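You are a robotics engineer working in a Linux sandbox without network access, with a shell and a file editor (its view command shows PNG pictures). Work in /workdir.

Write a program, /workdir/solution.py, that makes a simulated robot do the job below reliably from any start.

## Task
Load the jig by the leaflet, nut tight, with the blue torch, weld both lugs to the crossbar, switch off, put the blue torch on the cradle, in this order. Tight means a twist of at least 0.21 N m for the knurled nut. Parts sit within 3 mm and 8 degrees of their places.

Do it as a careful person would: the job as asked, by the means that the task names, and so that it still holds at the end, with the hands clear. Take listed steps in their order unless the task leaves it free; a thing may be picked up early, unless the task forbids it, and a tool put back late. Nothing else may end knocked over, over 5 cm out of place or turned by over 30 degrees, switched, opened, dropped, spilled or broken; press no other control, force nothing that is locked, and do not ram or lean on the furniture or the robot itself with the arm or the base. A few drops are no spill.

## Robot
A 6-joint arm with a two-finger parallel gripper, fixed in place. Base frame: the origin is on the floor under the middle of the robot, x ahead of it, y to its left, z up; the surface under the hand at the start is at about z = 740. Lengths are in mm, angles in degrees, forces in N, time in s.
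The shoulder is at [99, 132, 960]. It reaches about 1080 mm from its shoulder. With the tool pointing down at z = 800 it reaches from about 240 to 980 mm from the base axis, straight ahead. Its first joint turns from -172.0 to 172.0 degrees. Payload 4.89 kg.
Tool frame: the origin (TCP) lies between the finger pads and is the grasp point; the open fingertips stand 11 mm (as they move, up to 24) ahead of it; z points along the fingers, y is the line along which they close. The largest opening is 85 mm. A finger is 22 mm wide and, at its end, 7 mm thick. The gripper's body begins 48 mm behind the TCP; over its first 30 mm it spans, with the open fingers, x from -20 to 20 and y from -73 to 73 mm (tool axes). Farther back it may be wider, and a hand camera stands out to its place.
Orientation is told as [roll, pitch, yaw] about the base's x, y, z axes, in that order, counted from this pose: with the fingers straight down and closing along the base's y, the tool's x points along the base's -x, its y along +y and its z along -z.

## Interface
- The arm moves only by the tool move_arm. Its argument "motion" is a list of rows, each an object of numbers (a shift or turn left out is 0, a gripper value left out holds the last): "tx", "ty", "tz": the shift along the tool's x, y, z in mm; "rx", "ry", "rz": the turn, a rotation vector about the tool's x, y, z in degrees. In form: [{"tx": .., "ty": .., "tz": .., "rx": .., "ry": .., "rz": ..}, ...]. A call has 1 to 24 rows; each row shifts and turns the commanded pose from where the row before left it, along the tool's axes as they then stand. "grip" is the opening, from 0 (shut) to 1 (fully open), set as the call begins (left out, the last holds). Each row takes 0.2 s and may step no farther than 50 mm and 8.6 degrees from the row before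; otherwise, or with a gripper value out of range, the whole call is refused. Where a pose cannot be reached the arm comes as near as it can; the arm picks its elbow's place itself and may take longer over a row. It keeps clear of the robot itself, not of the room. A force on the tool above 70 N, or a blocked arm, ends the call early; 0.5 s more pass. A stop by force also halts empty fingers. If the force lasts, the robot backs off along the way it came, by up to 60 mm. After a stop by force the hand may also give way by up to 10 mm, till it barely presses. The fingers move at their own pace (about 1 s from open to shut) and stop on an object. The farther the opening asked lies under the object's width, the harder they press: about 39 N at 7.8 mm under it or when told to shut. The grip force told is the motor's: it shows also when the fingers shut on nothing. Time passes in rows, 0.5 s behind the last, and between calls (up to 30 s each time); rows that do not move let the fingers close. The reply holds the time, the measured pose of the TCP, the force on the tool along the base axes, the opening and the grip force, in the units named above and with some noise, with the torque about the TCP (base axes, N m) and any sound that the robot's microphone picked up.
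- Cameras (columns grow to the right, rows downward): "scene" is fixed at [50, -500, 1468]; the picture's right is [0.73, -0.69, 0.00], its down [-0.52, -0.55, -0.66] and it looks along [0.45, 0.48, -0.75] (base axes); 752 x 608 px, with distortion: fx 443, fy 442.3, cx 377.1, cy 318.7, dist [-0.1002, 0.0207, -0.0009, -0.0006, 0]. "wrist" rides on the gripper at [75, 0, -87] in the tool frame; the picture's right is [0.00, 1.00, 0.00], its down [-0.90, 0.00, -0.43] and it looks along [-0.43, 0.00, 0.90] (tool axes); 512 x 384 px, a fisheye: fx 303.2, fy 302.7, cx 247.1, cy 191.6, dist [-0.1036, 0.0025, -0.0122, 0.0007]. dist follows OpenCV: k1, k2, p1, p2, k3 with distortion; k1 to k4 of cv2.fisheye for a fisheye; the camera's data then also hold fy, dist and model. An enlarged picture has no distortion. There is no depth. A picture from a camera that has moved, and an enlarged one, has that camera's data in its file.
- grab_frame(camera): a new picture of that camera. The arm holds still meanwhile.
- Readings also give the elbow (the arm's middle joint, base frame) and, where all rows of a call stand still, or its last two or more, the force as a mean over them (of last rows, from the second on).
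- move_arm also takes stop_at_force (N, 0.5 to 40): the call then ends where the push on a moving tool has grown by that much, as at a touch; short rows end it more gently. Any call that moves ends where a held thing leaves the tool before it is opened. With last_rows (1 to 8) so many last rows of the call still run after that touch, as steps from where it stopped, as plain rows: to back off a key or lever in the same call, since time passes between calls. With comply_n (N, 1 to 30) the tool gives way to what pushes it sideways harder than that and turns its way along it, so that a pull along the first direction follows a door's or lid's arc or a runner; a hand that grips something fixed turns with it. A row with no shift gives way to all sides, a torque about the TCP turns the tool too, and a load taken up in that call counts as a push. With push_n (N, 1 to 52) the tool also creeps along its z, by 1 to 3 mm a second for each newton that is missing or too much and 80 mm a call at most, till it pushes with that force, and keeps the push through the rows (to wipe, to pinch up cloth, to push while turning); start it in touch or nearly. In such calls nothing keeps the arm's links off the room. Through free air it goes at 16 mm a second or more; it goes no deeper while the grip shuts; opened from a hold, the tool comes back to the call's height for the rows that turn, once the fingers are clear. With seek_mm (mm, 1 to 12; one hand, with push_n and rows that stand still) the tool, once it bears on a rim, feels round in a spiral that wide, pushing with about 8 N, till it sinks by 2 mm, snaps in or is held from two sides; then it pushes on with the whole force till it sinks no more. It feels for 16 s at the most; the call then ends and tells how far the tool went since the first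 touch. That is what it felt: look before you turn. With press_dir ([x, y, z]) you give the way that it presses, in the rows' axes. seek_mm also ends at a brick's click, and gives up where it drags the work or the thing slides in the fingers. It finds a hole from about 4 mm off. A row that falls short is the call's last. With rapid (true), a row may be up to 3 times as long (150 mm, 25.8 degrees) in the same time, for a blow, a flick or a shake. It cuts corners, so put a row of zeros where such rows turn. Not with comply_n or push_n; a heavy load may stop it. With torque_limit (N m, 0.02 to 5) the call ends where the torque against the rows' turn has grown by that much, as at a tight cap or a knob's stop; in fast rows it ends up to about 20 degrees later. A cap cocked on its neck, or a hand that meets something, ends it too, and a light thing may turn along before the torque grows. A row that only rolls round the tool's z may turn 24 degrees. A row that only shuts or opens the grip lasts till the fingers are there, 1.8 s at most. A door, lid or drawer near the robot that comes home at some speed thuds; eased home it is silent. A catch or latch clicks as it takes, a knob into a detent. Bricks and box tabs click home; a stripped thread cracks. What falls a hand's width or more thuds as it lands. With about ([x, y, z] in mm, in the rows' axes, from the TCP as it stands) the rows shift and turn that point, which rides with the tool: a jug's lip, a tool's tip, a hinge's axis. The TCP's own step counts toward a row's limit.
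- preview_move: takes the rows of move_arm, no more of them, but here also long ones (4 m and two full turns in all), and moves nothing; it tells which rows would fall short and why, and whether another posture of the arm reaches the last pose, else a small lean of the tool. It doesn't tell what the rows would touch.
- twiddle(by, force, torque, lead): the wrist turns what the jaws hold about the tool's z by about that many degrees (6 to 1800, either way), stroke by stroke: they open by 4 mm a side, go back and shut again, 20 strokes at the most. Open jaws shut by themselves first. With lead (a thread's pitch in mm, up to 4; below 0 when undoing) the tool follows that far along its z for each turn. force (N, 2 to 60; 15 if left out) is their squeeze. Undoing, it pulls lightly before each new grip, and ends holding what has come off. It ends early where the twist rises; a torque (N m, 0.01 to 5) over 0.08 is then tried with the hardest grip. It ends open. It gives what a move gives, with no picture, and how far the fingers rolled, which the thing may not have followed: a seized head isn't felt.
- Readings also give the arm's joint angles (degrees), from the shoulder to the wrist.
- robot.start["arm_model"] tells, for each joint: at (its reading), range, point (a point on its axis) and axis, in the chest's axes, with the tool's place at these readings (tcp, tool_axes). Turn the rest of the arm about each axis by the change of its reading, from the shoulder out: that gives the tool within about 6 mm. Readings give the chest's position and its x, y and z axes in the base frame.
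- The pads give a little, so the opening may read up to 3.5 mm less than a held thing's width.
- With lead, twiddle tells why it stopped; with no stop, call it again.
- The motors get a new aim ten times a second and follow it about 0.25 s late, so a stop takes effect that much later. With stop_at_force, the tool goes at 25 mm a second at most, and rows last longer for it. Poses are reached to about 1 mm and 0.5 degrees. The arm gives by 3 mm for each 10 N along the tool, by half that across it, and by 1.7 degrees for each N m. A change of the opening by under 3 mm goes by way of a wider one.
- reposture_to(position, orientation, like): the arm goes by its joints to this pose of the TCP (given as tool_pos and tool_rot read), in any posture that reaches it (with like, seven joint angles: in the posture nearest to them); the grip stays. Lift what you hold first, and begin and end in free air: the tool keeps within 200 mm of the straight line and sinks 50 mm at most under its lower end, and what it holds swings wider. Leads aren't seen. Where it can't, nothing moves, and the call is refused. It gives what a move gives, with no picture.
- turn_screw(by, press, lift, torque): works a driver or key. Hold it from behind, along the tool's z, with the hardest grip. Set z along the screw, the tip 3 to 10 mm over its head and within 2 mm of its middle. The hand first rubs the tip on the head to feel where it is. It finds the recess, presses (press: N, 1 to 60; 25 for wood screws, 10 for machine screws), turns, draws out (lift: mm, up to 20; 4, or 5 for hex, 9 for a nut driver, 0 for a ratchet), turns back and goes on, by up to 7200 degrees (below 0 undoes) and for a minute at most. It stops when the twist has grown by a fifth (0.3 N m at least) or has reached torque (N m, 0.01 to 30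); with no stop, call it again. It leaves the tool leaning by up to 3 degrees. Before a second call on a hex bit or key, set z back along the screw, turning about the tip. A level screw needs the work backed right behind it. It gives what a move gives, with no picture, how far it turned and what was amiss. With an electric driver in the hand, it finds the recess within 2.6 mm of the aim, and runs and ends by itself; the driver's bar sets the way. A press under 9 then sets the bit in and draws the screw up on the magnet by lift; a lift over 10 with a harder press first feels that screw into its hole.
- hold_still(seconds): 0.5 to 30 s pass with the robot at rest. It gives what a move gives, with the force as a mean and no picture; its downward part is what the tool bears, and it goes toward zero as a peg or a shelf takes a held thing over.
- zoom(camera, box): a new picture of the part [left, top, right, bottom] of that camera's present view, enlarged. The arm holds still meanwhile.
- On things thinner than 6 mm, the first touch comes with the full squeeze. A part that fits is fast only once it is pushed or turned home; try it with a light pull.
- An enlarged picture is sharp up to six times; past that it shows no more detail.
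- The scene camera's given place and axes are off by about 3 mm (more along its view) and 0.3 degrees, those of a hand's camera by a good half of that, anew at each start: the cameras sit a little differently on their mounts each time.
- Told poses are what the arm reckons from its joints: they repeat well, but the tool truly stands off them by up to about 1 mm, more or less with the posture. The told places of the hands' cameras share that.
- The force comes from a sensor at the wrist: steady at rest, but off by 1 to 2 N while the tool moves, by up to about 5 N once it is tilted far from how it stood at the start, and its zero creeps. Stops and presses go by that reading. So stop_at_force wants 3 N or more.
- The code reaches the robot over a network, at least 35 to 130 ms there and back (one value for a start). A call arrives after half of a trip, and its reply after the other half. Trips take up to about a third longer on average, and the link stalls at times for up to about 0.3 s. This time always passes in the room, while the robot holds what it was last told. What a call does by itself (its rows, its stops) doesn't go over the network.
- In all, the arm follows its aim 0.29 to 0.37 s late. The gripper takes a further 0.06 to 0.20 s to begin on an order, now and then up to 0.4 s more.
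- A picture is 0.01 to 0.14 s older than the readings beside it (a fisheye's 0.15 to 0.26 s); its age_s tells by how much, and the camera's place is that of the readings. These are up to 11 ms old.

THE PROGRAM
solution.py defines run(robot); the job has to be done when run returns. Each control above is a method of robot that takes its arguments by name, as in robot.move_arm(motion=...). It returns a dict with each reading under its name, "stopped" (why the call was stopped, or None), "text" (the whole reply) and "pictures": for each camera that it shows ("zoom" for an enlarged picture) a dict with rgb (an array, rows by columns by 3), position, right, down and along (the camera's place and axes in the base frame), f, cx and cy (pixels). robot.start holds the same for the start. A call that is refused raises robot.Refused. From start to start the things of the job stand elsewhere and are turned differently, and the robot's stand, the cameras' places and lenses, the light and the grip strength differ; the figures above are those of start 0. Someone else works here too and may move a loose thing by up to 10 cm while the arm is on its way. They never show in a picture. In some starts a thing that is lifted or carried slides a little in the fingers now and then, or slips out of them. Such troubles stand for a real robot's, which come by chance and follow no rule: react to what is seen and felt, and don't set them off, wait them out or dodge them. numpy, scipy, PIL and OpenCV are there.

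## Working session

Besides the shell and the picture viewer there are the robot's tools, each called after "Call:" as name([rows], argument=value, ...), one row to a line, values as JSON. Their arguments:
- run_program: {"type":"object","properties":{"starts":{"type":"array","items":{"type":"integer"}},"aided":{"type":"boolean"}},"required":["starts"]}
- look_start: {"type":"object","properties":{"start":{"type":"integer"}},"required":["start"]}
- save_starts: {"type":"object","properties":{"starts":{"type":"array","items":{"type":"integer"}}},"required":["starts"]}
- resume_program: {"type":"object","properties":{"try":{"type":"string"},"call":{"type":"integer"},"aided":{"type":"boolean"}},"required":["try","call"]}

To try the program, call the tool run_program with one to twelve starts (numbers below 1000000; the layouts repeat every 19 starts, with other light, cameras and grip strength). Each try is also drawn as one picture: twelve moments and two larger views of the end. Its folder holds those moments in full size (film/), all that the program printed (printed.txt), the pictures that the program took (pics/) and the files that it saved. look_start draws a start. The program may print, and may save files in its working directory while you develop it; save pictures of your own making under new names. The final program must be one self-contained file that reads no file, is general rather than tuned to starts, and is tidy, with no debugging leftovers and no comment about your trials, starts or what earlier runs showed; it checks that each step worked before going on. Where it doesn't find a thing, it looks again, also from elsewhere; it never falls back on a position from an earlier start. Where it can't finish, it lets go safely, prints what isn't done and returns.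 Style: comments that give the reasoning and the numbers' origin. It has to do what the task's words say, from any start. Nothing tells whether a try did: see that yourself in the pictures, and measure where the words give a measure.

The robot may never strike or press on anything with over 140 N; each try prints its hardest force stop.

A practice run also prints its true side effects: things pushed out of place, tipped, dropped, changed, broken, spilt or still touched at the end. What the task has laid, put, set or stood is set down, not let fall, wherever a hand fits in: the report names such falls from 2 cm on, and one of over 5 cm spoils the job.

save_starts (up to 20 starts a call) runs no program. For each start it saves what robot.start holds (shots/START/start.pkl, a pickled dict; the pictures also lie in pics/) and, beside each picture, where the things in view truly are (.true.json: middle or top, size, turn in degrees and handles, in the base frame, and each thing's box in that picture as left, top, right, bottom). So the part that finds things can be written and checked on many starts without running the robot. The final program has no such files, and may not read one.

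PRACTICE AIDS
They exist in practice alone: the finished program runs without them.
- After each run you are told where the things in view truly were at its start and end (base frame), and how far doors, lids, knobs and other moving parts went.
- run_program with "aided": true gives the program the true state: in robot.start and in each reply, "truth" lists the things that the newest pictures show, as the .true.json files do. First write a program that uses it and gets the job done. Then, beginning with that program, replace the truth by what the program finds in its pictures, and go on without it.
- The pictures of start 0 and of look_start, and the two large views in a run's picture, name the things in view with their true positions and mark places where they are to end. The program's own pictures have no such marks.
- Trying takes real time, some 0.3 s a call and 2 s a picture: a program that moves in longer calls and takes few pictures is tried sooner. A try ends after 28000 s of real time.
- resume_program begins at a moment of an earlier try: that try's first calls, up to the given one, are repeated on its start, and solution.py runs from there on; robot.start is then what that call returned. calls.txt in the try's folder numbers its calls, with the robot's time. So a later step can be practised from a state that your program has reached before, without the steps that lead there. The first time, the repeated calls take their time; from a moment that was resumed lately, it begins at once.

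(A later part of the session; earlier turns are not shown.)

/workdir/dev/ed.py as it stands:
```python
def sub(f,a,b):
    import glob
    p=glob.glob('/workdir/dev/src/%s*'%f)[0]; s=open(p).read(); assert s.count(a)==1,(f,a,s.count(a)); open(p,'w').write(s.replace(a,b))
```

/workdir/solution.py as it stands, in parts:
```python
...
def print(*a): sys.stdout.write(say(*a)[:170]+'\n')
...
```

Call:
run_program(starts=[67,73,66,56,64,70], aided=true)

```text
start 67: the program ran to its end; ended at 1675 s after 673 calls; force stops 0; side effects: none; picture: runs/032_start67/film.png
truly, at the start (base frame, mm): crossbar middle [587.0, -120.0, 760.0], turned -135.0 degrees; locating pin middle [808.0, -164.0, 777.0], turned -154.0 degrees; pivot bush middle [496.0, -106.0, 765.0], turned 88.0 degrees; copper spacer middle [506.0, -465.0, 750.0], turned 137.0 degrees; lug plate middle [271.0, -521.0, 763.0], turned -119.0 degrees; locating pin middle [700.0, 65.0, 789.0], turned -130.0 degrees; pivot bush middle [769.0, -209.0, 765.0], turned -74.0 degrees; copper spacer middle [583.0, -376.0, 750.0], turned -157.0 degrees; lug plate middle [232.0, -591.0, 763.0], turned -119.0 degrees; clamp strap middle [734.0, -103.0, 764.0], turned -131.0 degrees; knurled nut middle [889.0, -9.0, 748.0], turned 178.0 degrees; blue torch middle [408.0, -596.0, 807.0], turned -135.0 degrees; cradle top [389.0, -615.0, 819.0], turned -135.0 degrees; red torch button middle [422.0, -582.0, 856.0], slid to -0.0 (shut 0.0, open 4.0); blue lug board middle [282.0, -500.0, 752.0], turned -119.0 degrees; blue torch lead middle [264.0, -795.0, 764.0]
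truly, at the end (base frame, mm): crossbar middle [475.0, -233.0, 782.0], turned -135.0 degrees; locating pin middle [534.0, -293.0, 779.0], turned 165.0 degrees; pivot bush middle [535.0, -293.0, 787.0], turned 166.0 degrees; copper spacer middle [475.0, -295.0, 766.0], turned 137.0 degrees; lug plate middle [411.0, -232.0, 780.0], turned -135.0 degrees; locating pin middle [414.0, -173.0, 779.0], turned -145.0 degrees; pivot bush middle [414.0, -173.0, 787.0], turned 150.0 degrees; copper spacer middle [411.0, -232.0, 766.0], turned 74.0 degrees; lug plate middle [475.0, -296.0, 780.0], turned -135.0 degrees; clamp strap middle [501.0, -206.0, 807.0], turned 46.0 degrees; knurled nut middle [501.0, -206.0, 820.0], turned 25.0 degrees; blue torch middle [408.0, -596.0, 807.0], turned -135.0 degrees; cradle top [389.0, -615.0, 819.0], turned -135.0 degrees; red torch button middle [422.0, -582.0, 856.0], slid to -0.0 (shut 0.0, open 4.0); blue lug board middle [282.0, -501.0, 752.0], turned -119.0 degrees
truly, parts that move: red torch button slides from 0 (shut) to 4 (open) mm: -0 at the start, -0 to 4 on the way, -0 at the end
[43 t90] Once more: the pin slipped out of the fingers
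[156 t380] Once more: the bush slipped out of the fingers
[306 t849] Once more: the crossbar slipped out of the fingers
[367 t951] Once more: the spacer slipped out of the fingers
[459 t1112] Once more: the lug slipped out of the fingers
[673 t1675] The job is done.

start 73: the program ran to its end; ended at 1417 s after 666 calls; force stops 0; side effects: none; picture: runs/032_start73/film.png
truly, at the start (base frame, mm): crossbar middle [523.0, -244.0, 760.0], turned -136.0 degrees; locating pin middle [777.0, -175.0, 777.0], turned 64.0 degrees; pivot bush middle [530.0, -351.0, 765.0], turned 173.0 degrees; copper spacer middle [132.0, -374.0, 750.0], turned 159.0 degrees; lug plate middle [184.0, -615.0, 763.0], turned -130.0 degrees; locating pin middle [383.0, -298.0, 793.0], turned 155.0 degrees; pivot bush middle [561.0, -66.0, 777.0], turned 112.0 degrees; copper spacer middle [204.0, -359.0, 750.0], turned 144.0 degrees; lug plate middle [132.0, -676.0, 763.0], turned -130.0 degrees; clamp strap middle [604.0, -182.0, 764.0], turned -143.0 degrees; knurled nut middle [651.0, -80.0, 760.0], turned 45.0 degrees; blue torch middle [302.0, -703.0, 807.0], turned -135.0 degrees; cradle top [283.0, -721.0, 819.0], turned -135.0 degrees; red torch button middle [315.0, -689.0, 856.0], slid to -0.0 (shut 0.0, open 4.0); blue lug board middle [199.0, -597.0, 752.0], turned -130.0 degrees
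truly, at the end (base frame, mm): crossbar middle [368.0, -340.0, 782.0], turned -135.0 degrees; locating pin middle [428.0, -399.0, 779.0], turned 35.0 degrees; pivot bush middle [308.0, -279.0, 787.0], turned 128.0 degrees; copper spacer middle [369.0, -402.0, 766.0], turned -155.0 degrees; lug plate middle [305.0, -339.0, 780.0], turned -135.0 degrees; locating pin middle [308.0, -279.0, 779.0], turned 101.0 degrees; pivot bush middle [428.0, -399.0, 787.0], turned 82.0 degrees; copper spacer middle [305.0, -339.0, 766.0], turned 102.0 degrees; lug plate middle [369.0, -402.0, 780.0], turned -135.0 degrees; clamp strap middle [394.0, -313.0, 807.0], turned -135.0 degrees; knurled nut middle [395.0, -313.0, 820.0], turned -75.0 degrees; blue torch middle [302.0, -703.0, 807.0], turned -135.0 degrees; cradle top [283.0, -721.0, 819.0], turned -135.0 degrees; red torch button middle [316.0, -689.0, 856.0], slid to -0.0 (shut 0.0, open 4.0); blue lug board middle [199.0, -597.0, 752.0], turned -130.0 degrees
truly, parts that move: red torch button slides from 0 (shut) to 4 (open) mm: -0 at the start, -0 to 4 on the way, -0 at the end
[44 t95] Once more: the pin slipped out of the fingers
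[184 t349] Once more: the crossbar slipped out of the fingers
[251 t490] Once more: the spacer slipped out of the fingers
[286 t547] Once more: the spacer has been moved
[378 t713] Once more: the lug slipped out of the fingers
[463 t862] Once more: the strap slipped out of the fingers
[531 t1001] Once more: the nut slipped out of the fingers
[666 t1417] The job is done.

start 66: the program ran to its end; ended at 1345 s after 648 calls; force stops 0; side effects: none; picture: runs/032_start66/film.png
truly, at the start (base frame, mm): crossbar middle [657.0, -332.0, 760.0], turned -140.0 degrees; locating pin middle [479.0, -409.0, 793.0], turned -78.0 degrees; pivot bush middle [799.0, -462.0, 765.0], turned -159.0 degrees; copper spacer middle [169.0, -731.0, 750.0], turned -80.0 degrees; lug plate middle [298.0, -760.0, 763.0], turned -154.0 degrees; locating pin middle [948.0, -236.0, 777.0], turned -145.0 degrees; pivot bush middle [851.0, -307.0, 750.0], turned -139.0 degrees; copper spacer middle [523.0, -655.0, 750.0], turned 90.0 degrees; lug plate middle [226.0, -795.0, 763.0], turned -154.0 degrees; clamp strap middle [774.0, -284.0, 764.0], turned -136.0 degrees; knurled nut middle [844.0, -410.0, 748.0], turned 61.0 degrees; blue torch middle [479.0, -808.0, 807.0], turned -135.0 degrees; cradle top [460.0, -827.0, 819.0], turned -135.0 degrees; blue pin board middle [744.0, -202.0, 754.0], turned -136.0 degrees
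truly, at the end (base frame, mm): crossbar middle [545.0, -445.0, 782.0], turned -135.0 degrees; locating pin middle [484.0, -385.0, 779.0], turned -120.0 degrees; pivot bush middle [484.0, -385.0, 787.0], turned 121.0 degrees; lug plate middle [482.0, -444.0, 780.0], turned -135.0 degrees; locating pin middle [605.0, -506.0, 779.0], turned -175.0 degrees; pivot bush middle [604.0, -505.0, 787.0], turned 171.0 degrees; lug plate middle [546.0, -508.0, 780.0], turned -135.0 degrees; clamp strap middle [571.0, -419.0, 807.0], turned 45.0 degrees; knurled nut middle [572.0, -418.0, 820.0], turned 6.0 degrees; blue torch middle [480.0, -808.0, 807.0], turned -135.0 degrees; cradle top [460.0, -827.0, 819.0], turned -135.0 degrees; red torch button middle [493.0, -794.0, 856.0], slid to -0.0 (shut 0.0, open 4.0); blue lug board middle [319.0, -750.0, 752.0], turned -154.0 degrees
truly, parts that move: red torch button slides from 0 (shut) to 4 (open) mm: -0 at the start, -0 to 4 on the way, -0 at the end
[43 t87] Once more: the pin slipped out of the fingers
[126 t224] Once more: the bush slipped out of the fingers
[211 t379] Once more: the crossbar slipped out of the fingers
[278 t514] Once more: the spacer slipped out of the fingers
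[370 t687] Once more: the lug slipped out of the fingers
[454 t829] Once more: the strap slipped out of the fingers
[515 t938] Once more: the nut slipped out of the fingers
[648 t1344] The job is done.

start 56: the program ran to its end; ended at 1395 s after 681 calls; force stops 0; side effects: none; picture: runs/032_start56/film.png
truly, at the start (base frame, mm): crossbar middle [623.0, -282.0, 760.0], turned -133.0 degrees; locating pin middle [649.0, 16.0, 777.0], turned 76.0 degrees; pivot bush middle [641.0, -452.0, 765.0], turned -110.0 degrees; copper spacer middle [356.0, -590.0, 750.0], turned -126.0 degrees; lug plate middle [153.0, -580.0, 763.0], turned -142.0 degrees; locating pin middle [861.0, -102.0, 777.0], turned 41.0 degrees; pivot bush middle [806.0, -301.0, 765.0], turned -177.0 degrees; copper spacer middle [262.0, -594.0, 750.0], turned -144.0 degrees; lug plate middle [89.0, -629.0, 763.0], turned -142.0 degrees; clamp strap middle [711.0, -208.0, 764.0], turned -139.0 degrees; knurled nut middle [691.0, -153.0, 760.0], turned 8.0 degrees; blue torch middle [408.0, -738.0, 807.0], turned -135.0 degrees; cradle top [389.0, -757.0, 819.0], turned -135.0 degrees; red torch button middle [421.0, -724.0, 856.0], slid to -0.0 (shut 0.0, open 4.0); blue lug board middle [171.0, -566.0, 752.0], turned -142.0 degrees
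truly, at the end (base frame, mm): crossbar middle [474.0, -375.0, 782.0], turned -135.0 degrees; locating pin middle [414.0, -315.0, 779.0], turned -100.0 degrees; pivot bush middle [414.0, -315.0, 787.0], turned -165.0 degrees; lug plate middle [411.0, -374.0, 780.0], turned -135.0 degrees; locating pin middle [534.0, -434.0, 779.0], turned 11.0 degrees; pivot bush middle [534.0, -435.0, 787.0], turned -177.0 degrees; lug plate middle [475.0, -437.0, 780.0], turned -134.0 degrees; clamp strap middle [500.0, -348.0, 807.0], turned 45.0 degrees; knurled nut middle [501.0, -348.0, 820.0], turned 53.0 degrees; blue torch middle [409.0, -736.0, 807.0], turned -135.0 degrees; cradle top [389.0, -757.0, 819.0], turned -135.0 degrees; red torch button middle [423.0, -723.0, 856.0], slid to -0.0 (shut 0.0, open 4.0); blue lug board middle [171.0, -566.0, 752.0], turned -142.0 degrees
truly, parts that move: red torch button slides from 0 (shut) to 4 (open) mm: -0 at the start, -0 to 4 on the way, -0 at the end
[45 t97] Once more: the pin slipped out of the fingers
[138 t277] Once more: the bush slipped out of the fingers
[229 t433] Once more: the crossbar slipped out of the fingers
[290 t537] Once more: the spacer slipped out of the fingers
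[331 t596] Once more: the spacer slipped out of the fingers
[415 t741] Once more: the lug slipped out of the fingers
[499 t897] Once more: the strap slipped out of the fingers
[612 t1260] Once more: the torch slid in the fingers
[681 t1395] The job is done.

start 64: the program ran to its end; ended at 1251 s after 576 calls; force stops 0; side effects: none; picture: runs/032_start64/film.png
truly, at the start (base frame, mm): crossbar middle [130.0, 589.0, 760.0], turned 135.0 degrees; locating pin middle [127.0, 905.0, 777.0], turned -124.0 degrees; pivot bush middle [122.0, 460.0, 765.0], turned -92.0 degrees; copper spacer middle [543.0, 383.0, 750.0], turned -136.0 degrees; lug plate middle [507.0, 319.0, 763.0], turned -71.0 degrees; locating pin middle [86.0, 694.0, 789.0], turned -109.0 degrees; pivot bush middle [19.0, 552.0, 765.0], turned -175.0 degrees; copper spacer middle [412.0, 612.0, 750.0], turned 102.0 degrees; lug plate middle [533.0, 243.0, 763.0], turned -71.0 degrees; clamp strap middle [153.0, 773.0, 764.0], turned -58.0 degrees; knurled nut middle [141.0, 850.0, 760.0], turned 23.0 degrees; blue torch middle [632.0, 443.0, 807.0], turned -45.0 degrees; cradle top [651.0, 424.0, 819.0], turned -45.0 degrees; blue pin board middle [67.0, 761.0, 754.0], turned -58.0 degrees
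truly, at the end (base frame, mm): crossbar middle [269.0, 510.0, 782.0], turned 135.0 degrees; locating pin middle [329.0, 569.0, 779.0], turned 174.0 degrees; pivot bush middle [208.0, 449.0, 787.0], turned -96.0 degrees; copper spacer middle [331.0, 510.0, 766.0], turned -16.0 degrees; lug plate middle [268.0, 447.0, 780.0], turned -45.0 degrees; locating pin middle [208.0, 449.0, 779.0], turned -131.0 degrees; pivot bush middle [329.0, 569.0, 787.0], turned 141.0 degrees; copper spacer middle [268.0, 446.0, 766.0], turned -60.0 degrees; lug plate middle [332.0, 510.0, 780.0], turned -45.0 degrees; clamp strap middle [242.0, 536.0, 807.0], turned -45.0 degrees; knurled nut middle [242.0, 536.0, 820.0], turned -68.0 degrees; blue torch middle [633.0, 443.0, 807.0], turned -45.0 degrees; cradle top [651.0, 424.0, 819.0], turned -45.0 degrees; red torch button middle [619.0, 456.0, 856.0], slid to -0.0 (shut 0.0, open 4.0); blue lug board middle [500.0, 341.0, 752.0], turned -71.0 degrees
truly, parts that move: red torch button slides from 0 (shut) to 4 (open) mm: -0 at the start, -0 to 4 on the way, -0 at the end
[43 t86] Once more: the pin slipped out of the fingers
[126 t228] Once more: the bush slipped out of the fingers
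[210 t364] Once more: the crossbar slipped out of the fingers
[278 t500] Once more: the spacer slipped out of the fingers
[518 t1144] Once more: the torch slid in the fingers
[576 t1251] The job is done.

start 70: the program ran to its end; ended at 1462 s after 667 calls; force stops 0; side effects: none; picture: runs/032_start70/film.png
truly, at the start (base frame, mm): crossbar middle [341.0, 591.0, 760.0], turned -43.0 degrees; locating pin middle [470.0, 453.0, 793.0], turned 156.0 degrees; pivot bush middle [302.0, 838.0, 765.0], turned -72.0 degrees; copper spacer middle [656.0, 59.0, 755.0], turned 11.0 degrees; lug plate middle [638.0, 171.0, 763.0], turned -53.0 degrees; locating pin middle [217.0, 872.0, 777.0], turned -119.0 degrees; pivot bush middle [257.0, 756.0, 777.0], turned -124.0 degrees; copper spacer middle [731.0, 308.0, 750.0], turned -71.0 degrees; lug plate middle [687.0, 108.0, 763.0], turned -53.0 degrees; clamp strap middle [322.0, 742.0, 764.0], turned -44.0 degrees; knurled nut middle [387.0, 793.0, 748.0], turned 59.0 degrees; blue torch middle [809.0, 407.0, 807.0], turned -45.0 degrees; cradle top [827.0, 389.0, 819.0], turned -45.0 degrees; blue pin board middle [241.0, 710.0, 754.0], turned -44.0 degrees
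truly, at the end (base frame, mm): crossbar middle [446.0, 475.0, 782.0], turned -45.0 degrees; locating pin middle [386.0, 414.0, 779.0], turned 125.0 degrees; pivot bush middle [506.0, 534.0, 787.0], turned -31.0 degrees; copper spacer middle [508.0, 475.0, 766.0], turned -66.0 degrees; lug plate middle [445.0, 411.0, 780.0], turned -45.0 degrees; locating pin middle [506.0, 534.0, 779.0], turned -178.0 degrees; pivot bush middle [386.0, 414.0, 787.0], turned 177.0 degrees; copper spacer middle [444.0, 412.0, 766.0], turned -148.0 degrees; lug plate middle [508.0, 475.0, 780.0], turned -45.0 degrees; clamp strap middle [420.0, 500.0, 807.0], turned 135.0 degrees; knurled nut middle [419.0, 501.0, 820.0], turned 21.0 degrees; blue torch middle [809.0, 408.0, 807.0], turned -45.0 degrees; cradle top [827.0, 389.0, 819.0], turned -45.0 degrees; red torch button middle [795.0, 422.0, 856.0], slid to -0.0 (shut 0.0, open 4.0); blue lug board middle [624.0, 189.0, 752.0], turned -53.0 degrees
truly, parts that move: red torch button slides from 0 (shut) to 4 (open) mm: -0 at the start, -0 to 4 on the way, -0 at the end
[67 t129] Once more: the pin slipped out of the fingers
[152 t280] Once more: the bush slipped out of the fingers
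[213 t399] Once more: the crossbar has been moved
[258 t501] Once more: the crossbar slipped out of the fingers
[374 t744] Once more: the lug slipped out of the fingers
[465 t916] Once more: the strap slipped out of the fingers
[527 t1032] Once more: the nut slipped out of the fingers
[667 t1462] The job is done.
```

```bash
cd /workdir; cp -r dev/src dev/src_v032; cat dev/src/3_vision.py; cat dev/build.py; python3 dev/build.py final; awk 'length>120' solution.py | wc -l; python3 -m pyflakes solution.py 2>&1 | head; grep -n -i -E "\bstart [0-9]|trial|earlier run|debug|pickle|open\(|truth|TODO" solution.py; wc -l solution.py
```

```text
# ---------------------------------------------------------------- seeing

# The hand camera on its mount, in the tool's frame (columns: right, down, along).
CAMERA = Pose((75, 0, -87.4), turn(Y * -25.55) @ turn(Z * 90))
CLEAR_EDGE = 0.04  # relative step of brightness per pixel that stands well above the grain


def pixels(lens, q):
    """Where points given in a camera's frame fall in its picture."""
    x = q[:, :2] / np.maximum(q[:, 2:], 1.0)
    r = np.linalg.norm(x, axis=1, keepdims=True) + 1e-9
    if lens.get("model") == "fisheye":
        a = np.arctan(r)
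        x = x / r * a * np.polyval(np.r_[lens["dist"][::-1], 1], a * a)
    elif "dist" in lens:
        x = x * np.polyval(np.r_[lens["dist"][1::-1], 1], np.minimum(r * r, 3))
    return x * (lens["f"], lens.get("fy", lens["f"])) + (lens["cx"], lens["cy"])


def sample(image, uv):
    uv = uv.astype(np.float32)
    return cv2.remap(image, uv[..., 0], uv[..., 1], cv2.INTER_LINEAR)


def structure(rgb, blur):
    """Structure tensor of the colours, relative to the brightness round about: alike in bright and dim light."""
    image = cv2.GaussianBlur(rgb.astype(np.float32), (0, 0), blur)
    level = cv2.GaussianBlur(image, (0, 0), 4) + 20
    gx, gy = (cv2.Sobel(image, cv2.CV_32F, i, 1 - i, scale=0.125) / level for i in (1, 0))
    return np.dstack([(gx * gx).mean(2), (gx * gy).mean(2), (gy * gy).mean(2)])


def edge_strength(tensor, nx, ny):
    """How much more the picture changes along the normal (nx, ny) than across it."""
    xx, xy, yy = tensor[..., 0], tensor[..., 1], tensor[..., 2]
    along = np.maximum(xx * nx * nx + 2 * xy * nx * ny + yy * ny * ny, 0)
    return np.maximum(np.sqrt(along) - 1.5 * np.sqrt(np.maximum(xx + yy - along, 0)), 0)


class Picture:
    def __init__(self, data, tool_position=None, opening=85.0, mount=CAMERA):
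        """With tool_position it is the hand camera's; then its place follows from the tool's and the mount."""
        self.rgb, self.lens, self.opening = data["rgb"], data, opening
        axes = Rotation.from_matrix(np.c_[data["right"], data["down"], data["along"]]).as_matrix()
        self.camera = Pose(data["position"], axes)
        self.tensor = structure(self.rgb, 1.0)
        self.dim = np.percentile(self.rgb.max(2), 30) / 255  # about the brightness of the dark table
        self.tool = None
        if tool_position is not None:
            self.tool = Pose(tool_position, axes @ CAMERA.R.T)
            self.camera = self.tool @ mount

    def project(self, points):
        return pixels(self.lens, self.camera.inverse(np.atleast_2d(points)))

    def pixel(self, point):
        """The size of a pixel there, in mm."""
        return norm(point - self.camera.p) / self.lens["f"]

    def shows(self, points, margin=4):
        uv = self.project(points)
        return ((uv > margin) & (uv < vec(*self.rgb.shape[1::-1]) - margin)).all(1)

    def plan(self, corner, size, step):
        """The xy plane of the pose `corner` as seen from above, and which of it is in view."""
        # The mapping is smooth, so every eighth point is enough.
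        x, y = np.meshgrid(*(step * (np.arange(0, n, 8) + 3.5) for n in size))
        uv = self.project(corner(np.c_[x.ravel(), y.ravel(), np.zeros(x.size)])).reshape(*x.shape, 2)
        uv = cv2.resize(uv.astype(np.float32), None, fx=8, fy=8)[:size[1], :size[0]]
        return sample(self.rgb, uv), ((uv > 4) & (uv < np.float32(self.rgb.shape[1::-1]) - 4)).all(2)


class Sighting:
    """The edges of a shape that one picture should show, about where the shape is thought to be."""

    def __init__(self, picture, shape, pose, others):
        self.picture = picture
        eye = picture.camera.p
        points, tangents = shape.edges(pose.inverse(eye))
        keep = picture.shows(pose(points))
        if keep.any():
            keep[keep] = ~Solids([(shape, pose)]).hide(pose(points[keep]), eye)
        self.own = max(1, keep.sum())
        if keep.any():
            hand = [(make(picture.opening), picture.tool) for make in (finger_shape, palm_shape)]
            keep[keep] = ~Solids(list(others) + hand).hide(pose(points[keep]), eye)
        self.points, self.tangents = points[keep], tangents[keep]

    def profiles(self, pose, reach):
        """Edge strength within `reach` mm across each edge; also the offsets in mm, and the planes' normals."""
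        picture, points, tangents = self.picture, pose(self.points), self.tangents @ pose.R.T
        rays = points - picture.camera.p
        normals = unit(np.cross(tangents, rays))
        uv = picture.project(points)
        along = unit(picture.project(points + 0.1 * tangents) - uv)
        across = np.c_[-along[:, 1], along[:, 0]]
        per_mm = ((picture.project(points + 0.1 * normals) - uv) * across).sum(1) * 10
        width = max(reach * np.median(np.abs(per_mm)), 1.0)
        steps = np.linspace(-width, width, 2 * math.ceil(2 * width) + 1)
        tensor = sample(picture.tensor, uv[:, None] + across[:, None] * steps[:, None])
        return edge_strength(tensor, across[:, :1], across[:, 1:]), steps / per_mm[:, None], normals

    def match(self, pose, reach, nearest=False):
        """For each edge point: how far along its normal the likeliest edge lies, and how much that counts."""
        strength, offsets, normals = self.profiles(pose, 1.3 * reach)
        before, at, after = strength[:, :-2], strength[:, 1:-1], strength[:, 2:]
        t = np.linspace(-1, 1, strength.shape[1])[1:-1]
        worth = np.sqrt(np.minimum(at, CLEAR_EDGE) if nearest else at) * (1 - 0.7 * t * t)
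        worth *= (at >= before) & (at > after)
        i, k = np.arange(len(worth)), worth.argmax(1)
        a, b, c = before[i, k], at[i, k], after[i, k]
        between = np.clip(0.5 * (a - c) / np.minimum(a - 2 * b + c, -1e-6), -0.5, 0.5)
        offset = offsets[i, k + 1] + between * (offsets[:, 1] - offsets[:, 0])
        return offset, np.minimum(b / CLEAR_EDGE, 1) ** 2 * (worth[i, k] > 0), normals

    def score(self, pose):
        """The share of the edges that the picture bears out, 0 to 1."""
        tolerance = max(0.5, 0.8 * self.picture.pixel(pose.p))
        offset, weight, _ = self.match(pose, 2 * tolerance, nearest=True)
        return float((np.sqrt(weight) * np.clip(2 - np.abs(offset) / tolerance, 0, 1)).mean())


def sightings(shape, pose, pictures, others):
    seen = [Sighting(picture, shape, pose, others) for picture in pictures]
    return [s for s in seen if len(s.points) >= max(12, 0.3 * s.own)]


def equations(seen, pose, reach):
    """Weighted linear equations for a small shift and turn (radians, about its origin) of a shape."""
    for s in seen:
        offset, weight, normals = s.match(pose, reach)
        points = pose(s.points)
        pixel = s.picture.pixel(pose.p)
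        # The errors within a picture go together, so a whole picture counts like one fine measurement.
        weight = np.sqrt(weight / (1 + (offset / max(reach / 2, pixel)) ** 2) / len(offset)) / (0.03 + 0.15 * pixel)
        yield s, points, normals * weight[:, None], offset * weight


def fit(shape, pose, pictures, others=(), slack=(5, 5, 1, 1, 1, 10), axes=np.eye(3), reaches=(3, 1.5, 0.8)):
    """Fit a shape to pictures. `slack`: how far its place and turn may be off along and about `axes`.

    Returns the pose and the share of its edges that the pictures bear out.
    """
    prior = np.kron(np.eye(2), axes.T) / np.r_[slack[:3], np.radians(slack[3:])][:, None]
    start = pose
    for reach in reaches:
        seen = sightings(shape, pose, pictures, others)
        if not seen:
            return pose, 0.0
        for _ in range(3):
            A = [prior]
            b = [prior @ np.r_[start.p - pose.p, np.radians(turn_of(start.R @ pose.R.T))]]
            for _, points, normals, offset in equations(seen, pose, reach):
                A.append(np.c_[normals, np.cross(points - pose.p, normals)])
                b.append(offset)
            step = np.linalg.lstsq(np.vstack(A), np.concatenate(b), rcond=None)[0]
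            pose = Pose(pose.p + step[:3], turn(np.degrees(step[3:])) @ pose.R)
    return pose, float(np.average([s.score(pose) for s in seen], weights=[len(s.points) for s in seen]))


def calibrate(shape, pose, pictures, mount):
    """Fit a level shape and the hand camera's mount together, from pictures taken all round it."""
    # The mount is told to within about 2 mm and 0.2 degrees.
    prior = np.diag(np.r_[0, 0, 0, 1e4, 1e4, 0, [1 / 3] * 3, [1 / math.radians(0.4)] * 3])
    for reach in (6, 4, 2, 1.2, 0.8):
        seen = sightings(shape, pose, pictures, ())
        for _ in range(3):
            A = [prior]
            b = [prior @ np.r_[[0] * 6, CAMERA.p - mount.p, np.radians(turn_of(CAMERA.R @ mount.R.T))]]
            for s, points, normals, offset in equations(seen, pose, reach):
                R, eye = s.picture.tool.R, s.picture.camera.p
                A.append(np.c_[normals, np.cross(points - pose.p, normals),
                               -normals @ R, -np.cross(points - eye, normals) @ R])
                b.append(offset)
            step = np.linalg.lstsq(np.vstack(A), np.concatenate(b), rcond=None)[0]
            pose = Pose(pose.p + step[:3], turn(np.degrees(step[3:6])) @ pose.R)
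            mount = Pose(mount.p + step[6:9], turn(np.degrees(step[9:])) @ mount.R)
            for picture in pictures:
                picture.camera = picture.tool @ mount
    return pose, mount, min((s.score(pose) for s in seen), default=0.0)
import glob,sys
src=''.join(open(f).read() for f in sorted(glob.glob('/workdir/dev/src/[0-9]*.py')))
open('/workdir/dev/core.py','w').write(src)
if len(sys.argv)>1:
    tail=''.join(open(f).read() for f in sys.argv[1:] if f!='final')
    open('/workdir/solution.py','w').write(src+tail)
0
python3.13: No module named pyflakes
1953 solution.py
```

```bash
cd /workdir; python3 - <<'E'
import sys; sys.path.insert(0,'/workdir/dev')
from ed import sub
sub('5',"    # The arm keeps the axes of the joints at the forearm's ends 95 from the mast's, and that of the forearm 75.\n",
"    # As preview_move tells, the arm keeps the forearm's axis 75 from the mast's, and those of its two joints 95.\n")
sub('6','"""For turning the last joint from `last`, for coming near its ends, and for folding the arm up tightly."""',
'"""For turning the last joint from `last` or near its ends, and for folding the arm tightly or near the mast."""')
sub('1',"those of the robot come from its data sheet.","those of the robot come from its description.")
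E
python3 dev/build.py final; awk 'length>120' solution.py | wc -l; python3 - <<'E'
import ast,re
src=open('/workdir/solution.py').read(); t=ast.parse(src)
names=[n.name for n in ast.walk(t) if isinstance(n,(ast.FunctionDef,ast.ClassDef))]+[x.id for n in t.body if isinstance(n,ast.Assign) for tg in n.targets for x in ast.walk(tg) if isinstance(x,ast.Name)]
print([n for n in names if len(re.findall(r'\b'+n+r'\b',src))<2])
E
cp solution.py dev/solution_033.py; tail -5 solution.py
```

```text
0
['__call__', '__matmul__']
            print(f"Can't {name}: {reason}.")
            undone.append(name)
    if any(job.gaps.values()):
        undone.append("close a gap in a bead")
    print(f"Not done: {', '.join(undone)}." if undone else "The job is done.")
```

Call:
run_program(starts=[123,124,125,126,127,128,129,130,132,133])

```text
start 123: the program ran to its end; ended at 904 s after 381 calls; force stops 0; side effects: none; picture: runs/033_start123/film.png
truly, at the start (base frame, mm): crossbar middle [657.0, -332.0, 760.0], turned -140.0 degrees; locating pin middle [479.0, -409.0, 793.0], turned -78.0 degrees; pivot bush middle [799.0, -462.0, 765.0], turned -159.0 degrees; copper spacer middle [169.0, -731.0, 750.0], turned -80.0 degrees; lug plate middle [298.0, -760.0, 763.0], turned -154.0 degrees; locating pin middle [948.0, -236.0, 777.0], turned -145.0 degrees; pivot bush middle [851.0, -307.0, 750.0], turned -139.0 degrees; copper spacer middle [523.0, -655.0, 750.0], turned 90.0 degrees; lug plate middle [226.0, -795.0, 763.0], turned -154.0 degrees; clamp strap middle [774.0, -284.0, 764.0], turned -136.0 degrees; knurled nut middle [844.0, -410.0, 748.0], turned 61.0 degrees; blue torch middle [479.0, -808.0, 807.0], turned -135.0 degrees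; cradle top [460.0, -827.0, 819.0], turned -135.0 degrees
truly, at the end (base frame, mm): crossbar middle [546.0, -446.0, 782.0], turned -135.0 degrees; locating pin middle [485.0, -385.0, 779.0], turned -108.0 degrees; pivot bush middle [485.0, -385.0, 787.0], turned -158.0 degrees; lug plate middle [482.0, -445.0, 780.0], turned -135.0 degrees; locating pin middle [605.0, -506.0, 779.0], turned -175.0 degrees; pivot bush middle [605.0, -506.0, 787.0], turned 171.0 degrees; lug plate middle [546.0, -508.0, 780.0], turned -135.0 degrees; clamp strap middle [572.0, -419.0, 807.0], turned -135.0 degrees; knurled nut middle [572.0, -418.0, 820.0], turned 119.0 degrees; blue torch middle [479.0, -809.0, 807.0], turned -135.0 degrees; cradle top [460.0, -827.0, 819.0], turned -135.0 degrees; red torch button middle [493.0, -795.0, 855.0], slid to -0.0 (shut 0.0, open 4.0); blue lug board middle [319.0, -750.0, 752.0], turned -154.0 degrees
truly, parts that move: red torch button slides from 0 (shut) to 4 (open) mm: -0 at the start, -0 to 4 on the way, -0 at the end
The job is done.

start 124: the program ran to its end; ended at 995 s after 440 calls; force stops 0; side effects: none; picture: runs/033_start124/film.png
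truly, at the start (base frame, mm): crossbar middle [587.0, -120.0, 760.0], turned -135.0 degrees; locating pin middle [808.0, -164.0, 777.0], turned -154.0 degrees; pivot bush middle [496.0, -106.0, 765.0], turned 88.0 degrees; copper spacer middle [506.0, -465.0, 750.0], turned 137.0 degrees; lug plate middle [271.0, -521.0, 763.0], turned -119.0 degrees; locating pin middle [700.0, 64.0, 789.0], turned -130.0 degrees; pivot bush middle [769.0, -209.0, 765.0], turned -74.0 degrees; copper spacer middle [583.0, -376.0, 750.0], turned -157.0 degrees; lug plate middle [232.0, -591.0, 763.0], turned -119.0 degrees; clamp strap middle [734.0, -103.0, 764.0], turned -131.0 degrees; knurled nut middle [889.0, -9.0, 748.0], turned 178.0 degrees; blue torch middle [408.0, -596.0, 807.0], turned -135.0 degrees; cradle top [389.0, -615.0, 819.0], turned -135.0 degrees; blue pin board middle [696.0, -24.0, 754.0], turned -131.0 degrees
truly, at the end (base frame, mm): crossbar middle [475.0, -233.0, 782.0], turned -135.0 degrees; locating pin middle [414.0, -173.0, 779.0], turned 161.0 degrees; pivot bush middle [414.0, -173.0, 787.0], turned 148.0 degrees; copper spacer middle [475.0, -295.0, 766.0], turned 137.0 degrees; lug plate middle [411.0, -232.0, 780.0], turned -135.0 degrees; locating pin middle [533.0, -293.0, 779.0], turned -175.0 degrees; pivot bush middle [534.0, -293.0, 787.0], turned -60.0 degrees; copper spacer middle [411.0, -232.0, 766.0], turned 68.0 degrees; lug plate middle [474.0, -296.0, 780.0], turned -134.0 degrees; clamp strap middle [501.0, -206.0, 807.0], turned 45.0 degrees; knurled nut middle [501.0, -206.0, 820.0], turned 10.0 degrees; blue torch middle [407.0, -596.0, 807.0], turned -135.0 degrees; cradle top [389.0, -615.0, 819.0], turned -135.0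 degrees; red torch button middle [421.0, -582.0, 856.0], slid to -0.0 (shut 0.0, open 4.0); blue lug board middle [282.0, -500.0, 752.0], turned -119.0 degrees
truly, parts that move: red torch button slides from 0 (shut) to 4 (open) mm: -0 at the start, -0 to 4 on the way, -0 at the end
Once more: the crossbar has been moved
Once more: the torch slid in the fingers
The job is done.

start 125: the program ran to its end; ended at 875 s after 381 calls; force stops 0; side effects: none; picture: runs/033_start125/film.png
truly, at the start (base frame, mm): crossbar middle [488.0, -193.0, 760.0], turned -133.0 degrees; locating pin middle [578.0, -66.0, 789.0], turned -141.0 degrees; pivot bush middle [714.0, -10.0, 777.0], turned 105.0 degrees; copper spacer middle [386.0, -438.0, 750.0], turned -129.0 degrees; lug plate middle [122.0, -478.0, 763.0], turned -131.0 degrees; locating pin middle [677.0, -296.0, 777.0], turned 119.0 degrees; pivot bush middle [346.0, -155.0, 765.0], turned 66.0 degrees; copper spacer middle [295.0, -453.0, 750.0], turned -128.0 degrees; lug plate middle [69.0, -538.0, 763.0], turned -131.0 degrees; clamp strap middle [699.0, -116.0, 764.0], turned -123.0 degrees; knurled nut middle [764.0, -215.0, 748.0], turned 40.0 degrees; blue torch middle [337.0, -667.0, 807.0], turned -135.0 degrees; cradle top [318.0, -686.0, 819.0], turned -135.0 degrees; blue lug board middle [137.0, -461.0, 752.0], turned -131.0 degrees; red torch button middle [351.0, -653.0, 856.0], slid to -0.0 (shut 0.0, open 4.0)
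truly, at the end (base frame, mm): crossbar middle [403.0, -304.0, 782.0], turned -135.0 degrees; locating pin middle [463.0, -364.0, 779.0], turned -171.0 degrees; pivot bush middle [463.0, -363.0, 787.0], turned 105.0 degrees; copper spacer middle [341.0, -302.0, 766.0], turned 51.0 degrees; lug plate middle [340.0, -303.0, 780.0], turned -135.0 degrees; locating pin middle [343.0, -243.0, 779.0], turned 59.0 degrees; pivot bush middle [343.0, -243.0, 787.0], turned 51.0 degrees; copper spacer middle [404.0, -366.0, 766.0], turned -113.0 degrees; lug plate middle [403.0, -367.0, 780.0], turned -135.0 degrees; clamp strap middle [429.0, -278.0, 807.0], turned -135.0 degrees; knurled nut middle [430.0, -277.0, 820.0], turned 72.0 degrees; blue torch middle [337.0, -668.0, 807.0], turned -135.0 degrees; cradle top [318.0, -686.0, 819.0], turned -135.0 degrees; red torch button middle [350.0, -654.0, 856.0], slid to -0.0 (shut 0.0, open 4.0); blue lug board middle [137.0, -461.0, 752.0], turned -131.0 degrees
truly, parts that move: red torch button slides from 0 (shut) to 4 (open) mm: -0 at the start, -0 to 4 on the way, -0 at the end
The job is done.

start 126: the program ran to its end; ended at 986 s after 425 calls; force stops 0; side effects: none; picture: runs/033_start126/film.png
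truly, at the start (base frame, mm): crossbar middle [562.0, 269.0, 760.0], turned -95.0 degrees; locating pin middle [490.0, 470.0, 789.0], turned 30.0 degrees; pivot bush middle [736.0, 290.0, 765.0], turned -14.0 degrees; copper spacer middle [765.0, -70.0, 750.0], turned 164.0 degrees; lug plate middle [625.0, -247.0, 763.0], turned -72.0 degrees; locating pin middle [625.0, 555.0, 777.0], turned 164.0 degrees; pivot bush middle [765.0, 444.0, 765.0], turned 54.0 degrees; copper spacer middle [871.0, -185.0, 750.0], turned -5.0 degrees; lug plate middle [650.0, -323.0, 763.0], turned -72.0 degrees; clamp strap middle [682.0, 412.0, 764.0], turned -86.0 degrees; knurled nut middle [780.0, 366.0, 748.0], turned 48.0 degrees; blue torch middle [810.0, -184.0, 807.0], turned -90.0 degrees; cradle top [810.0, -210.0, 819.0], turned -90.0 degrees; blue lug board middle [618.0, -225.0, 752.0], turned -72.0 degrees; red torch button middle [810.0, -164.0, 856.0], slid to -0.0 (shut 0.0, open 4.0)
truly, at the end (base frame, mm): crossbar middle [601.0, 121.0, 782.0], turned -90.0 degrees; locating pin middle [515.0, 120.0, 779.0], turned -33.0 degrees; pivot bush middle [515.0, 120.0, 787.0], turned -15.0 degrees; lug plate middle [555.0, 76.0, 780.0], turned -90.0 degrees; locating pin middle [685.0, 120.0, 779.0], turned 133.0 degrees; pivot bush middle [685.0, 120.0, 787.0], turned 22.0 degrees; copper spacer middle [645.0, 76.0, 766.0], turned -108.0 degrees; lug plate middle [645.0, 76.0, 780.0], turned -90.0 degrees; clamp strap middle [601.0, 159.0, 807.0], turned 90.0 degrees; knurled nut middle [600.0, 158.0, 820.0], turned -80.0 degrees; blue torch middle [810.0, -183.0, 807.0], turned -90.0 degrees; cradle top [810.0, -210.0, 819.0], turned -90.0 degrees; red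 torch button middle [810.0, -164.0, 856.0], slid to -0.0 (shut 0.0, open 4.0); blue lug board middle [618.0, -225.0, 752.0], turned -72.0 degrees
truly, parts that move: red torch button slides from 0 (shut) to 4 (open) mm: -0 at the start, -0 to 4 on the way, -0 at the end
Once more: the spacer slipped out of the fingers
The job is done.

start 127: the program ran to its end; ended at 895 s after 381 calls; force stops 0; side effects: none; picture: runs/033_start127/film.png
truly, at the start (base frame, mm): crossbar middle [341.0, 591.0, 760.0], turned -43.0 degrees; locating pin middle [470.0, 453.0, 793.0], turned 156.0 degrees; pivot bush middle [302.0, 838.0, 765.0], turned -72.0 degrees; copper spacer middle [656.0, 59.0, 755.0], turned 11.0 degrees; lug plate middle [638.0, 171.0, 763.0], turned -53.0 degrees; locating pin middle [217.0, 872.0, 777.0], turned -119.0 degrees; pivot bush middle [257.0, 756.0, 777.0], turned -124.0 degrees; copper spacer middle [731.0, 308.0, 750.0], turned -71.0 degrees; lug plate middle [687.0, 108.0, 763.0], turned -53.0 degrees; clamp strap middle [322.0, 742.0, 764.0], turned -44.0 degrees; knurled nut middle [387.0, 793.0, 748.0], turned 59.0 degrees; blue torch middle [809.0, 407.0, 807.0], turned -45.0 degrees; cradle top [827.0, 389.0, 819.0], turned -45.0 degrees; blue pin board middle [241.0, 710.0, 754.0], turned -44.0 degrees
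truly, at the end (base frame, mm): crossbar middle [446.0, 475.0, 782.0], turned -45.0 degrees; locating pin middle [385.0, 413.0, 779.0], turned 125.0 degrees; pivot bush middle [506.0, 534.0, 787.0], turned -88.0 degrees; lug plate middle [444.0, 411.0, 780.0], turned -45.0 degrees; locating pin middle [506.0, 534.0, 779.0], turned -165.0 degrees; pivot bush middle [386.0, 413.0, 787.0], turned -153.0 degrees; lug plate middle [509.0, 475.0, 780.0], turned -45.0 degrees; clamp strap middle [419.0, 501.0, 807.0], turned -45.0 degrees; knurled nut middle [419.0, 501.0, 820.0], turned 117.0 degrees; blue torch middle [809.0, 408.0, 807.0], turned -45.0 degrees; cradle top [827.0, 389.0, 819.0], turned -45.0 degrees; red torch button middle [795.0, 421.0, 856.0], slid to -0.0 (shut 0.0, open 4.0); blue lug board middle [624.0, 189.0, 752.0], turned -53.0 degrees
truly, parts that move: red torch button slides from 0 (shut) to 4 (open) mm: -0 at the start, -0 to 4 on the way, -0 at the end
The job is done.

start 128: the program ran to its end; ended at 971 s after 460 calls; force stops 0; side effects: none; picture: runs/033_start128/film.png
truly, at the start (base frame, mm): crossbar middle [635.0, -190.0, 760.0], turned -133.0 degrees; locating pin middle [645.0, 1.0, 777.0], turned 45.0 degrees; pivot bush middle [858.0, -11.0, 765.0], turned -36.0 degrees; copper spacer middle [286.0, -648.0, 750.0], turned 169.0 degrees; lug plate middle [252.0, -502.0, 763.0], turned -151.0 degrees; locating pin middle [732.0, -391.0, 751.0], turned 40.0 degrees; pivot bush middle [775.0, -281.0, 765.0], turned -89.0 degrees; copper spacer middle [422.0, -340.0, 750.0], turned 86.0 degrees; lug plate middle [182.0, -541.0, 763.0], turned -151.0 degrees; clamp strap middle [795.0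, -166.0, 764.0], turned -135.0 degrees; knurled nut middle [871.0, -166.0, 751.0], turned -66.0 degrees; blue torch middle [478.0, -667.0, 807.0], turned -135.0 degrees; cradle top [460.0, -686.0, 819.0], turned -135.0 degrees; blue lug board middle [272.0, -491.0, 752.0], turned -151.0 degrees; red torch button middle [492.0, -653.0, 856.0], slid to -0.0 (shut 0.0, open 4.0)
truly, at the end (base frame, mm): crossbar middle [545.0, -303.0, 782.0], turned -135.0 degrees; locating pin middle [484.0, -244.0, 779.0], turned -29.0 degrees; pivot bush middle [605.0, -364.0, 787.0], turned -81.0 degrees; copper spacer middle [546.0, -367.0, 766.0], turned -147.0 degrees; lug plate middle [482.0, -303.0, 780.0], turned -135.0 degrees; locating pin middle [605.0, -364.0, 779.0], turned 45.0 degrees; pivot bush middle [484.0, -244.0, 787.0], turned -104.0 degrees; copper spacer middle [482.0, -303.0, 766.0], turned -79.0 degrees; lug plate middle [546.0, -367.0, 780.0], turned -135.0 degrees; clamp strap middle [572.0, -277.0, 807.0], turned 45.0 degrees; knurled nut middle [871.0, -166.0, 751.0], turned -66.0 degrees; blue torch middle [478.0, -667.0, 807.0], turned -135.0 degrees; cradle top [460.0, -686.0, 819.0], turned -135.0 degrees; red torch button middle [492.0, -653.0, 856.0], slid to -0.0 (shut 0.0, open 4.0); blue lug board middle [272.0, -491.0, 752.0], turned -151.0 degrees
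truly, parts that move: red torch button slides from 0 (shut) to 4 (open) mm: -0 at the start, -0 to -0 on the way, -0 at the end
Once more: no nut is in sight
Can't load a nut: no nut was found.
Not done: load a nut, tighten the nut, weld the first lug, weld the second lug, switch off, put the torch on the cradle.

start 129: the program ran to its end; ended at 917 s after 415 calls; force stops 0; side effects: none; picture: runs/033_start129/film.png
truly, at the start (base frame, mm): crossbar middle [714.0, 186.0, 760.0], turned -85.0 degrees; locating pin middle [807.0, 364.0, 777.0], turned 123.0 degrees; pivot bush middle [484.0, 420.0, 765.0], turned -15.0 degrees; copper spacer middle [571.0, -460.0, 750.0], turned -106.0 degrees; lug plate middle [687.0, -394.0, 763.0], turned -91.0 degrees; locating pin middle [665.0, 44.0, 793.0], turned -29.0 degrees; pivot bush middle [649.0, 233.0, 749.0], turned -173.0 degrees; copper spacer middle [704.0, -130.0, 750.0], turned 35.0 degrees; lug plate middle [685.0, -474.0, 763.0], turned -91.0 degrees; clamp strap middle [700.0, 326.0, 764.0], turned -88.0 degrees; knurled nut middle [668.0, 465.0, 754.0], turned 176.0 degrees; blue torch middle [860.0, -284.0, 807.0], turned -90.0 degrees; cradle top [860.0, -310.0, 819.0], turned -90.0 degrees; blue lug board middle [687.0, -371.0, 752.0], turned -91.0 degrees
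truly, at the end (base frame, mm): crossbar middle [651.0, 20.0, 782.0], turned -90.0 degrees; locating pin middle [735.0, 20.0, 779.0], turned 78.0 degrees; pivot bush middle [735.0, 20.0, 787.0], turned -30.0 degrees; lug plate middle [605.0, -24.0, 780.0], turned -90.0 degrees; locating pin middle [565.0, 20.0, 779.0], turned -14.0 degrees; pivot bush middle [565.0, 19.0, 787.0], turned 120.0 degrees; lug plate middle [695.0, -24.0, 780.0], turned -90.0 degrees; clamp strap middle [651.0, 58.0, 807.0], turned -90.0 degrees; knurled nut middle [650.0, 58.0, 820.0], turned -135.0 degrees; blue torch middle [860.0, -283.0, 807.0], turned -90.0 degrees; cradle top [860.0, -310.0, 819.0], turned -90.0 degrees; red torch button middle [860.0, -263.0, 856.0], slid to -0.0 (shut 0.0, open 4.0); blue lug board middle [687.0, -371.0, 752.0], turned -91.0 degrees
truly, parts that move: red torch button slides from 0 (shut) to 4 (open) mm: -0 at the start, -0 to 4 on the way, -0 at the end
Once more: the lug slipped out of the fingers
The job is done.

start 130: the program ran to its end; ended at 852 s after 381 calls; force stops 0; side effects: none; picture: runs/033_start130/film.png
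truly, at the start (base frame, mm): crossbar middle [523.0, -244.0, 760.0], turned -136.0 degrees; locating pin middle [777.0, -175.0, 777.0], turned 64.0 degrees; pivot bush middle [530.0, -351.0, 765.0], turned 173.0 degrees; copper spacer middle [132.0, -374.0, 750.0], turned 159.0 degrees; lug plate middle [184.0, -615.0, 763.0], turned -130.0 degrees; locating pin middle [383.0, -298.0, 793.0], turned 155.0 degrees; pivot bush middle [561.0, -66.0, 777.0], turned 112.0 degrees; copper spacer middle [204.0, -359.0, 750.0], turned 144.0 degrees; lug plate middle [132.0, -676.0, 763.0], turned -130.0 degrees; clamp strap middle [604.0, -182.0, 764.0], turned -143.0 degrees; knurled nut middle [651.0, -80.0, 760.0], turned 45.0 degrees; blue torch middle [302.0, -703.0, 807.0], turned -135.0 degrees; cradle top [283.0, -721.0, 819.0], turned -135.0 degrees; blue pin board middle [584.0, -97.0, 754.0], turned -143.0 degrees; leaflet middle [752.0, -457.0, 873.0], turned -128.0 degrees
truly, at the end (base frame, mm): crossbar middle [368.0, -339.0, 782.0], turned -135.0 degrees; locating pin middle [428.0, -399.0, 779.0], turned 64.0 degrees; pivot bush middle [307.0, -279.0, 787.0], turned 158.0 degrees; copper spacer middle [369.0, -401.0, 766.0], turned -155.0 degrees; lug plate middle [305.0, -338.0, 780.0], turned -135.0 degrees; locating pin middle [307.0, -279.0, 779.0], turned 124.0 degrees; pivot bush middle [428.0, -399.0, 787.0], turned 113.0 degrees; copper spacer middle [305.0, -338.0, 766.0], turned 39.0 degrees; lug plate middle [368.0, -402.0, 780.0], turned -135.0 degrees; clamp strap middle [394.0, -312.0, 807.0], turned -135.0 degrees; knurled nut middle [395.0, -313.0, 820.0], turned 73.0 degrees; blue torch middle [302.0, -703.0, 807.0], turned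 -135.0 degrees; cradle top [283.0, -721.0, 819.0], turned -135.0 degrees; red torch button middle [316.0, -689.0, 856.0], slid to -0.0 (shut 0.0, open 4.0); blue lug board middle [199.0, -597.0, 752.0], turned -130.0 degrees
truly, parts that move: red torch button slides from 0 (shut) to 4 (open) mm: -0 at the start, -0 to 4 on the way, -0 at the end
The job is done.

start 132: the program ran to its end; ended at 867 s after 382 calls; force stops 0; side effects: none; picture: runs/033_start132/film.png
truly, at the start (base frame, mm): crossbar middle [623.0, -281.0, 760.0], turned -133.0 degrees; locating pin middle [649.0, 16.0, 777.0], turned 76.0 degrees; pivot bush middle [642.0, -452.0, 765.0], turned -110.0 degrees; copper spacer middle [356.0, -590.0, 750.0], turned -126.0 degrees; lug plate middle [153.0, -580.0, 763.0], turned -142.0 degrees; locating pin middle [861.0, -101.0, 777.0], turned 41.0 degrees; pivot bush middle [806.0, -301.0, 765.0], turned -177.0 degrees; copper spacer middle [262.0, -594.0, 750.0], turned -144.0 degrees; lug plate middle [89.0, -629.0, 763.0], turned -142.0 degrees; clamp strap middle [711.0, -208.0, 764.0], turned -138.0 degrees; knurled nut middle [691.0, -153.0, 760.0], turned 8.0 degrees; blue torch middle [408.0, -738.0, 807.0], turned -135.0 degrees; cradle top [389.0, -756.0, 819.0], turned -135.0 degrees; blue lug board middle [171.0, -566.0, 752.0], turned -142.0 degrees; red torch button middle [422.0, -724.0, 856.0], slid to -0.0 (shut 0.0, open 4.0)
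truly, at the end (base frame, mm): crossbar middle [473.0, -374.0, 782.0], turned -135.0 degrees; locating pin middle [414.0, -314.0, 779.0], turned -11.0 degrees; pivot bush middle [414.0, -314.0, 787.0], turned -109.0 degrees; lug plate middle [412.0, -374.0, 780.0], turned -136.0 degrees; locating pin middle [534.0, -434.0, 779.0], turned 11.0 degrees; pivot bush middle [534.0, -434.0, 787.0], turned -177.0 degrees; lug plate middle [475.0, -437.0, 780.0], turned -135.0 degrees; clamp strap middle [501.0, -349.0, 807.0], turned -135.0 degrees; knurled nut middle [501.0, -348.0, 820.0], turned 54.0 degrees; blue torch middle [409.0, -738.0, 807.0], turned -135.0 degrees; cradle top [389.0, -756.0, 819.0], turned -135.0 degrees; red torch button middle [423.0, -724.0, 856.0], slid to -0.0 (shut 0.0, open 4.0); blue lug board middle [171.0, -566.0, 752.0], turned -142.0 degrees
truly, parts that move: red torch button slides from 0 (shut) to 4 (open) mm: -0 at the start, -0 to 3.3 on the way, -0 at the end
The job is done.

start 133: the program ran to its end; ended at 994 s after 458 calls; force stops 0; side effects: none; picture: runs/033_start133/film.png
truly, at the start (base frame, mm): crossbar middle [681.0, 319.0, 760.0], turned -96.0 degrees; locating pin middle [692.0, 512.0, 789.0], turned 51.0 degrees; pivot bush middle [769.0, 440.0, 750.0], turned -87.0 degrees; copper spacer middle [703.0, -261.0, 750.0], turned 4.0 degrees; lug plate middle [573.0, -177.0, 763.0], turned -73.0 degrees; locating pin middle [549.0, 151.0, 793.0], turned -27.0 degrees; pivot bush middle [481.0, 366.0, 765.0], turned -177.0 degrees; copper spacer middle [771.0, 154.0, 750.0], turned 118.0 degrees; lug plate middle [596.0, -254.0, 763.0], turned -73.0 degrees; clamp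 strap middle [694.0, 428.0, 764.0], turned -90.0 degrees; knurled nut middle [714.0, 568.0, 754.0], turned -81.0 degrees; blue torch middle [810.0, -134.0, 807.0], turned -90.0 degrees; cradle top [810.0, -160.0, 819.0], turned -90.0 degrees; red torch button middle [810.0, -114.0, 856.0], slid to -0.0 (shut 0.0, open 4.0); blue lug board middle [566.0, -155.0, 752.0], turned -73.0 degrees
truly, at the end (base frame, mm): crossbar middle [601.0, 171.0, 782.0], turned -90.0 degrees; locating pin middle [685.0, 170.0, 779.0], turned 20.0 degrees; pivot bush middle [685.0, 171.0, 787.0], turned -8.0 degrees; copper spacer middle [645.0, 127.0, 766.0], turned 39.0 degrees; lug plate middle [555.0, 126.0, 780.0], turned -90.0 degrees; locating pin middle [515.0, 170.0, 779.0], turned -57.0 degrees; pivot bush middle [515.0, 171.0, 787.0], turned 154.0 degrees; lug plate middle [645.0, 126.0, 780.0], turned -90.0 degrees; clamp strap middle [600.0, 209.0, 807.0], turned 90.0 degrees; knurled nut middle [600.0, 208.0, 820.0], turned 174.0 degrees; blue torch middle [810.0, -133.0, 807.0], turned -90.0 degrees; cradle top [810.0, -160.0, 819.0], turned -90.0 degrees; red torch button middle [810.0, -114.0, 856.0], slid to -0.0 (shut 0.0, open 4.0); blue lug board middle [566.0, -155.0, 752.0], turned -73.0 degrees
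truly, parts that move: red torch button slides from 0 (shut) to 4 (open) mm: -0 at the start, -0 to 4 on the way, -0 at the end
Once more: the spacer slipped out of the fingers
Once more: the spacer has been moved
The job is done.
```

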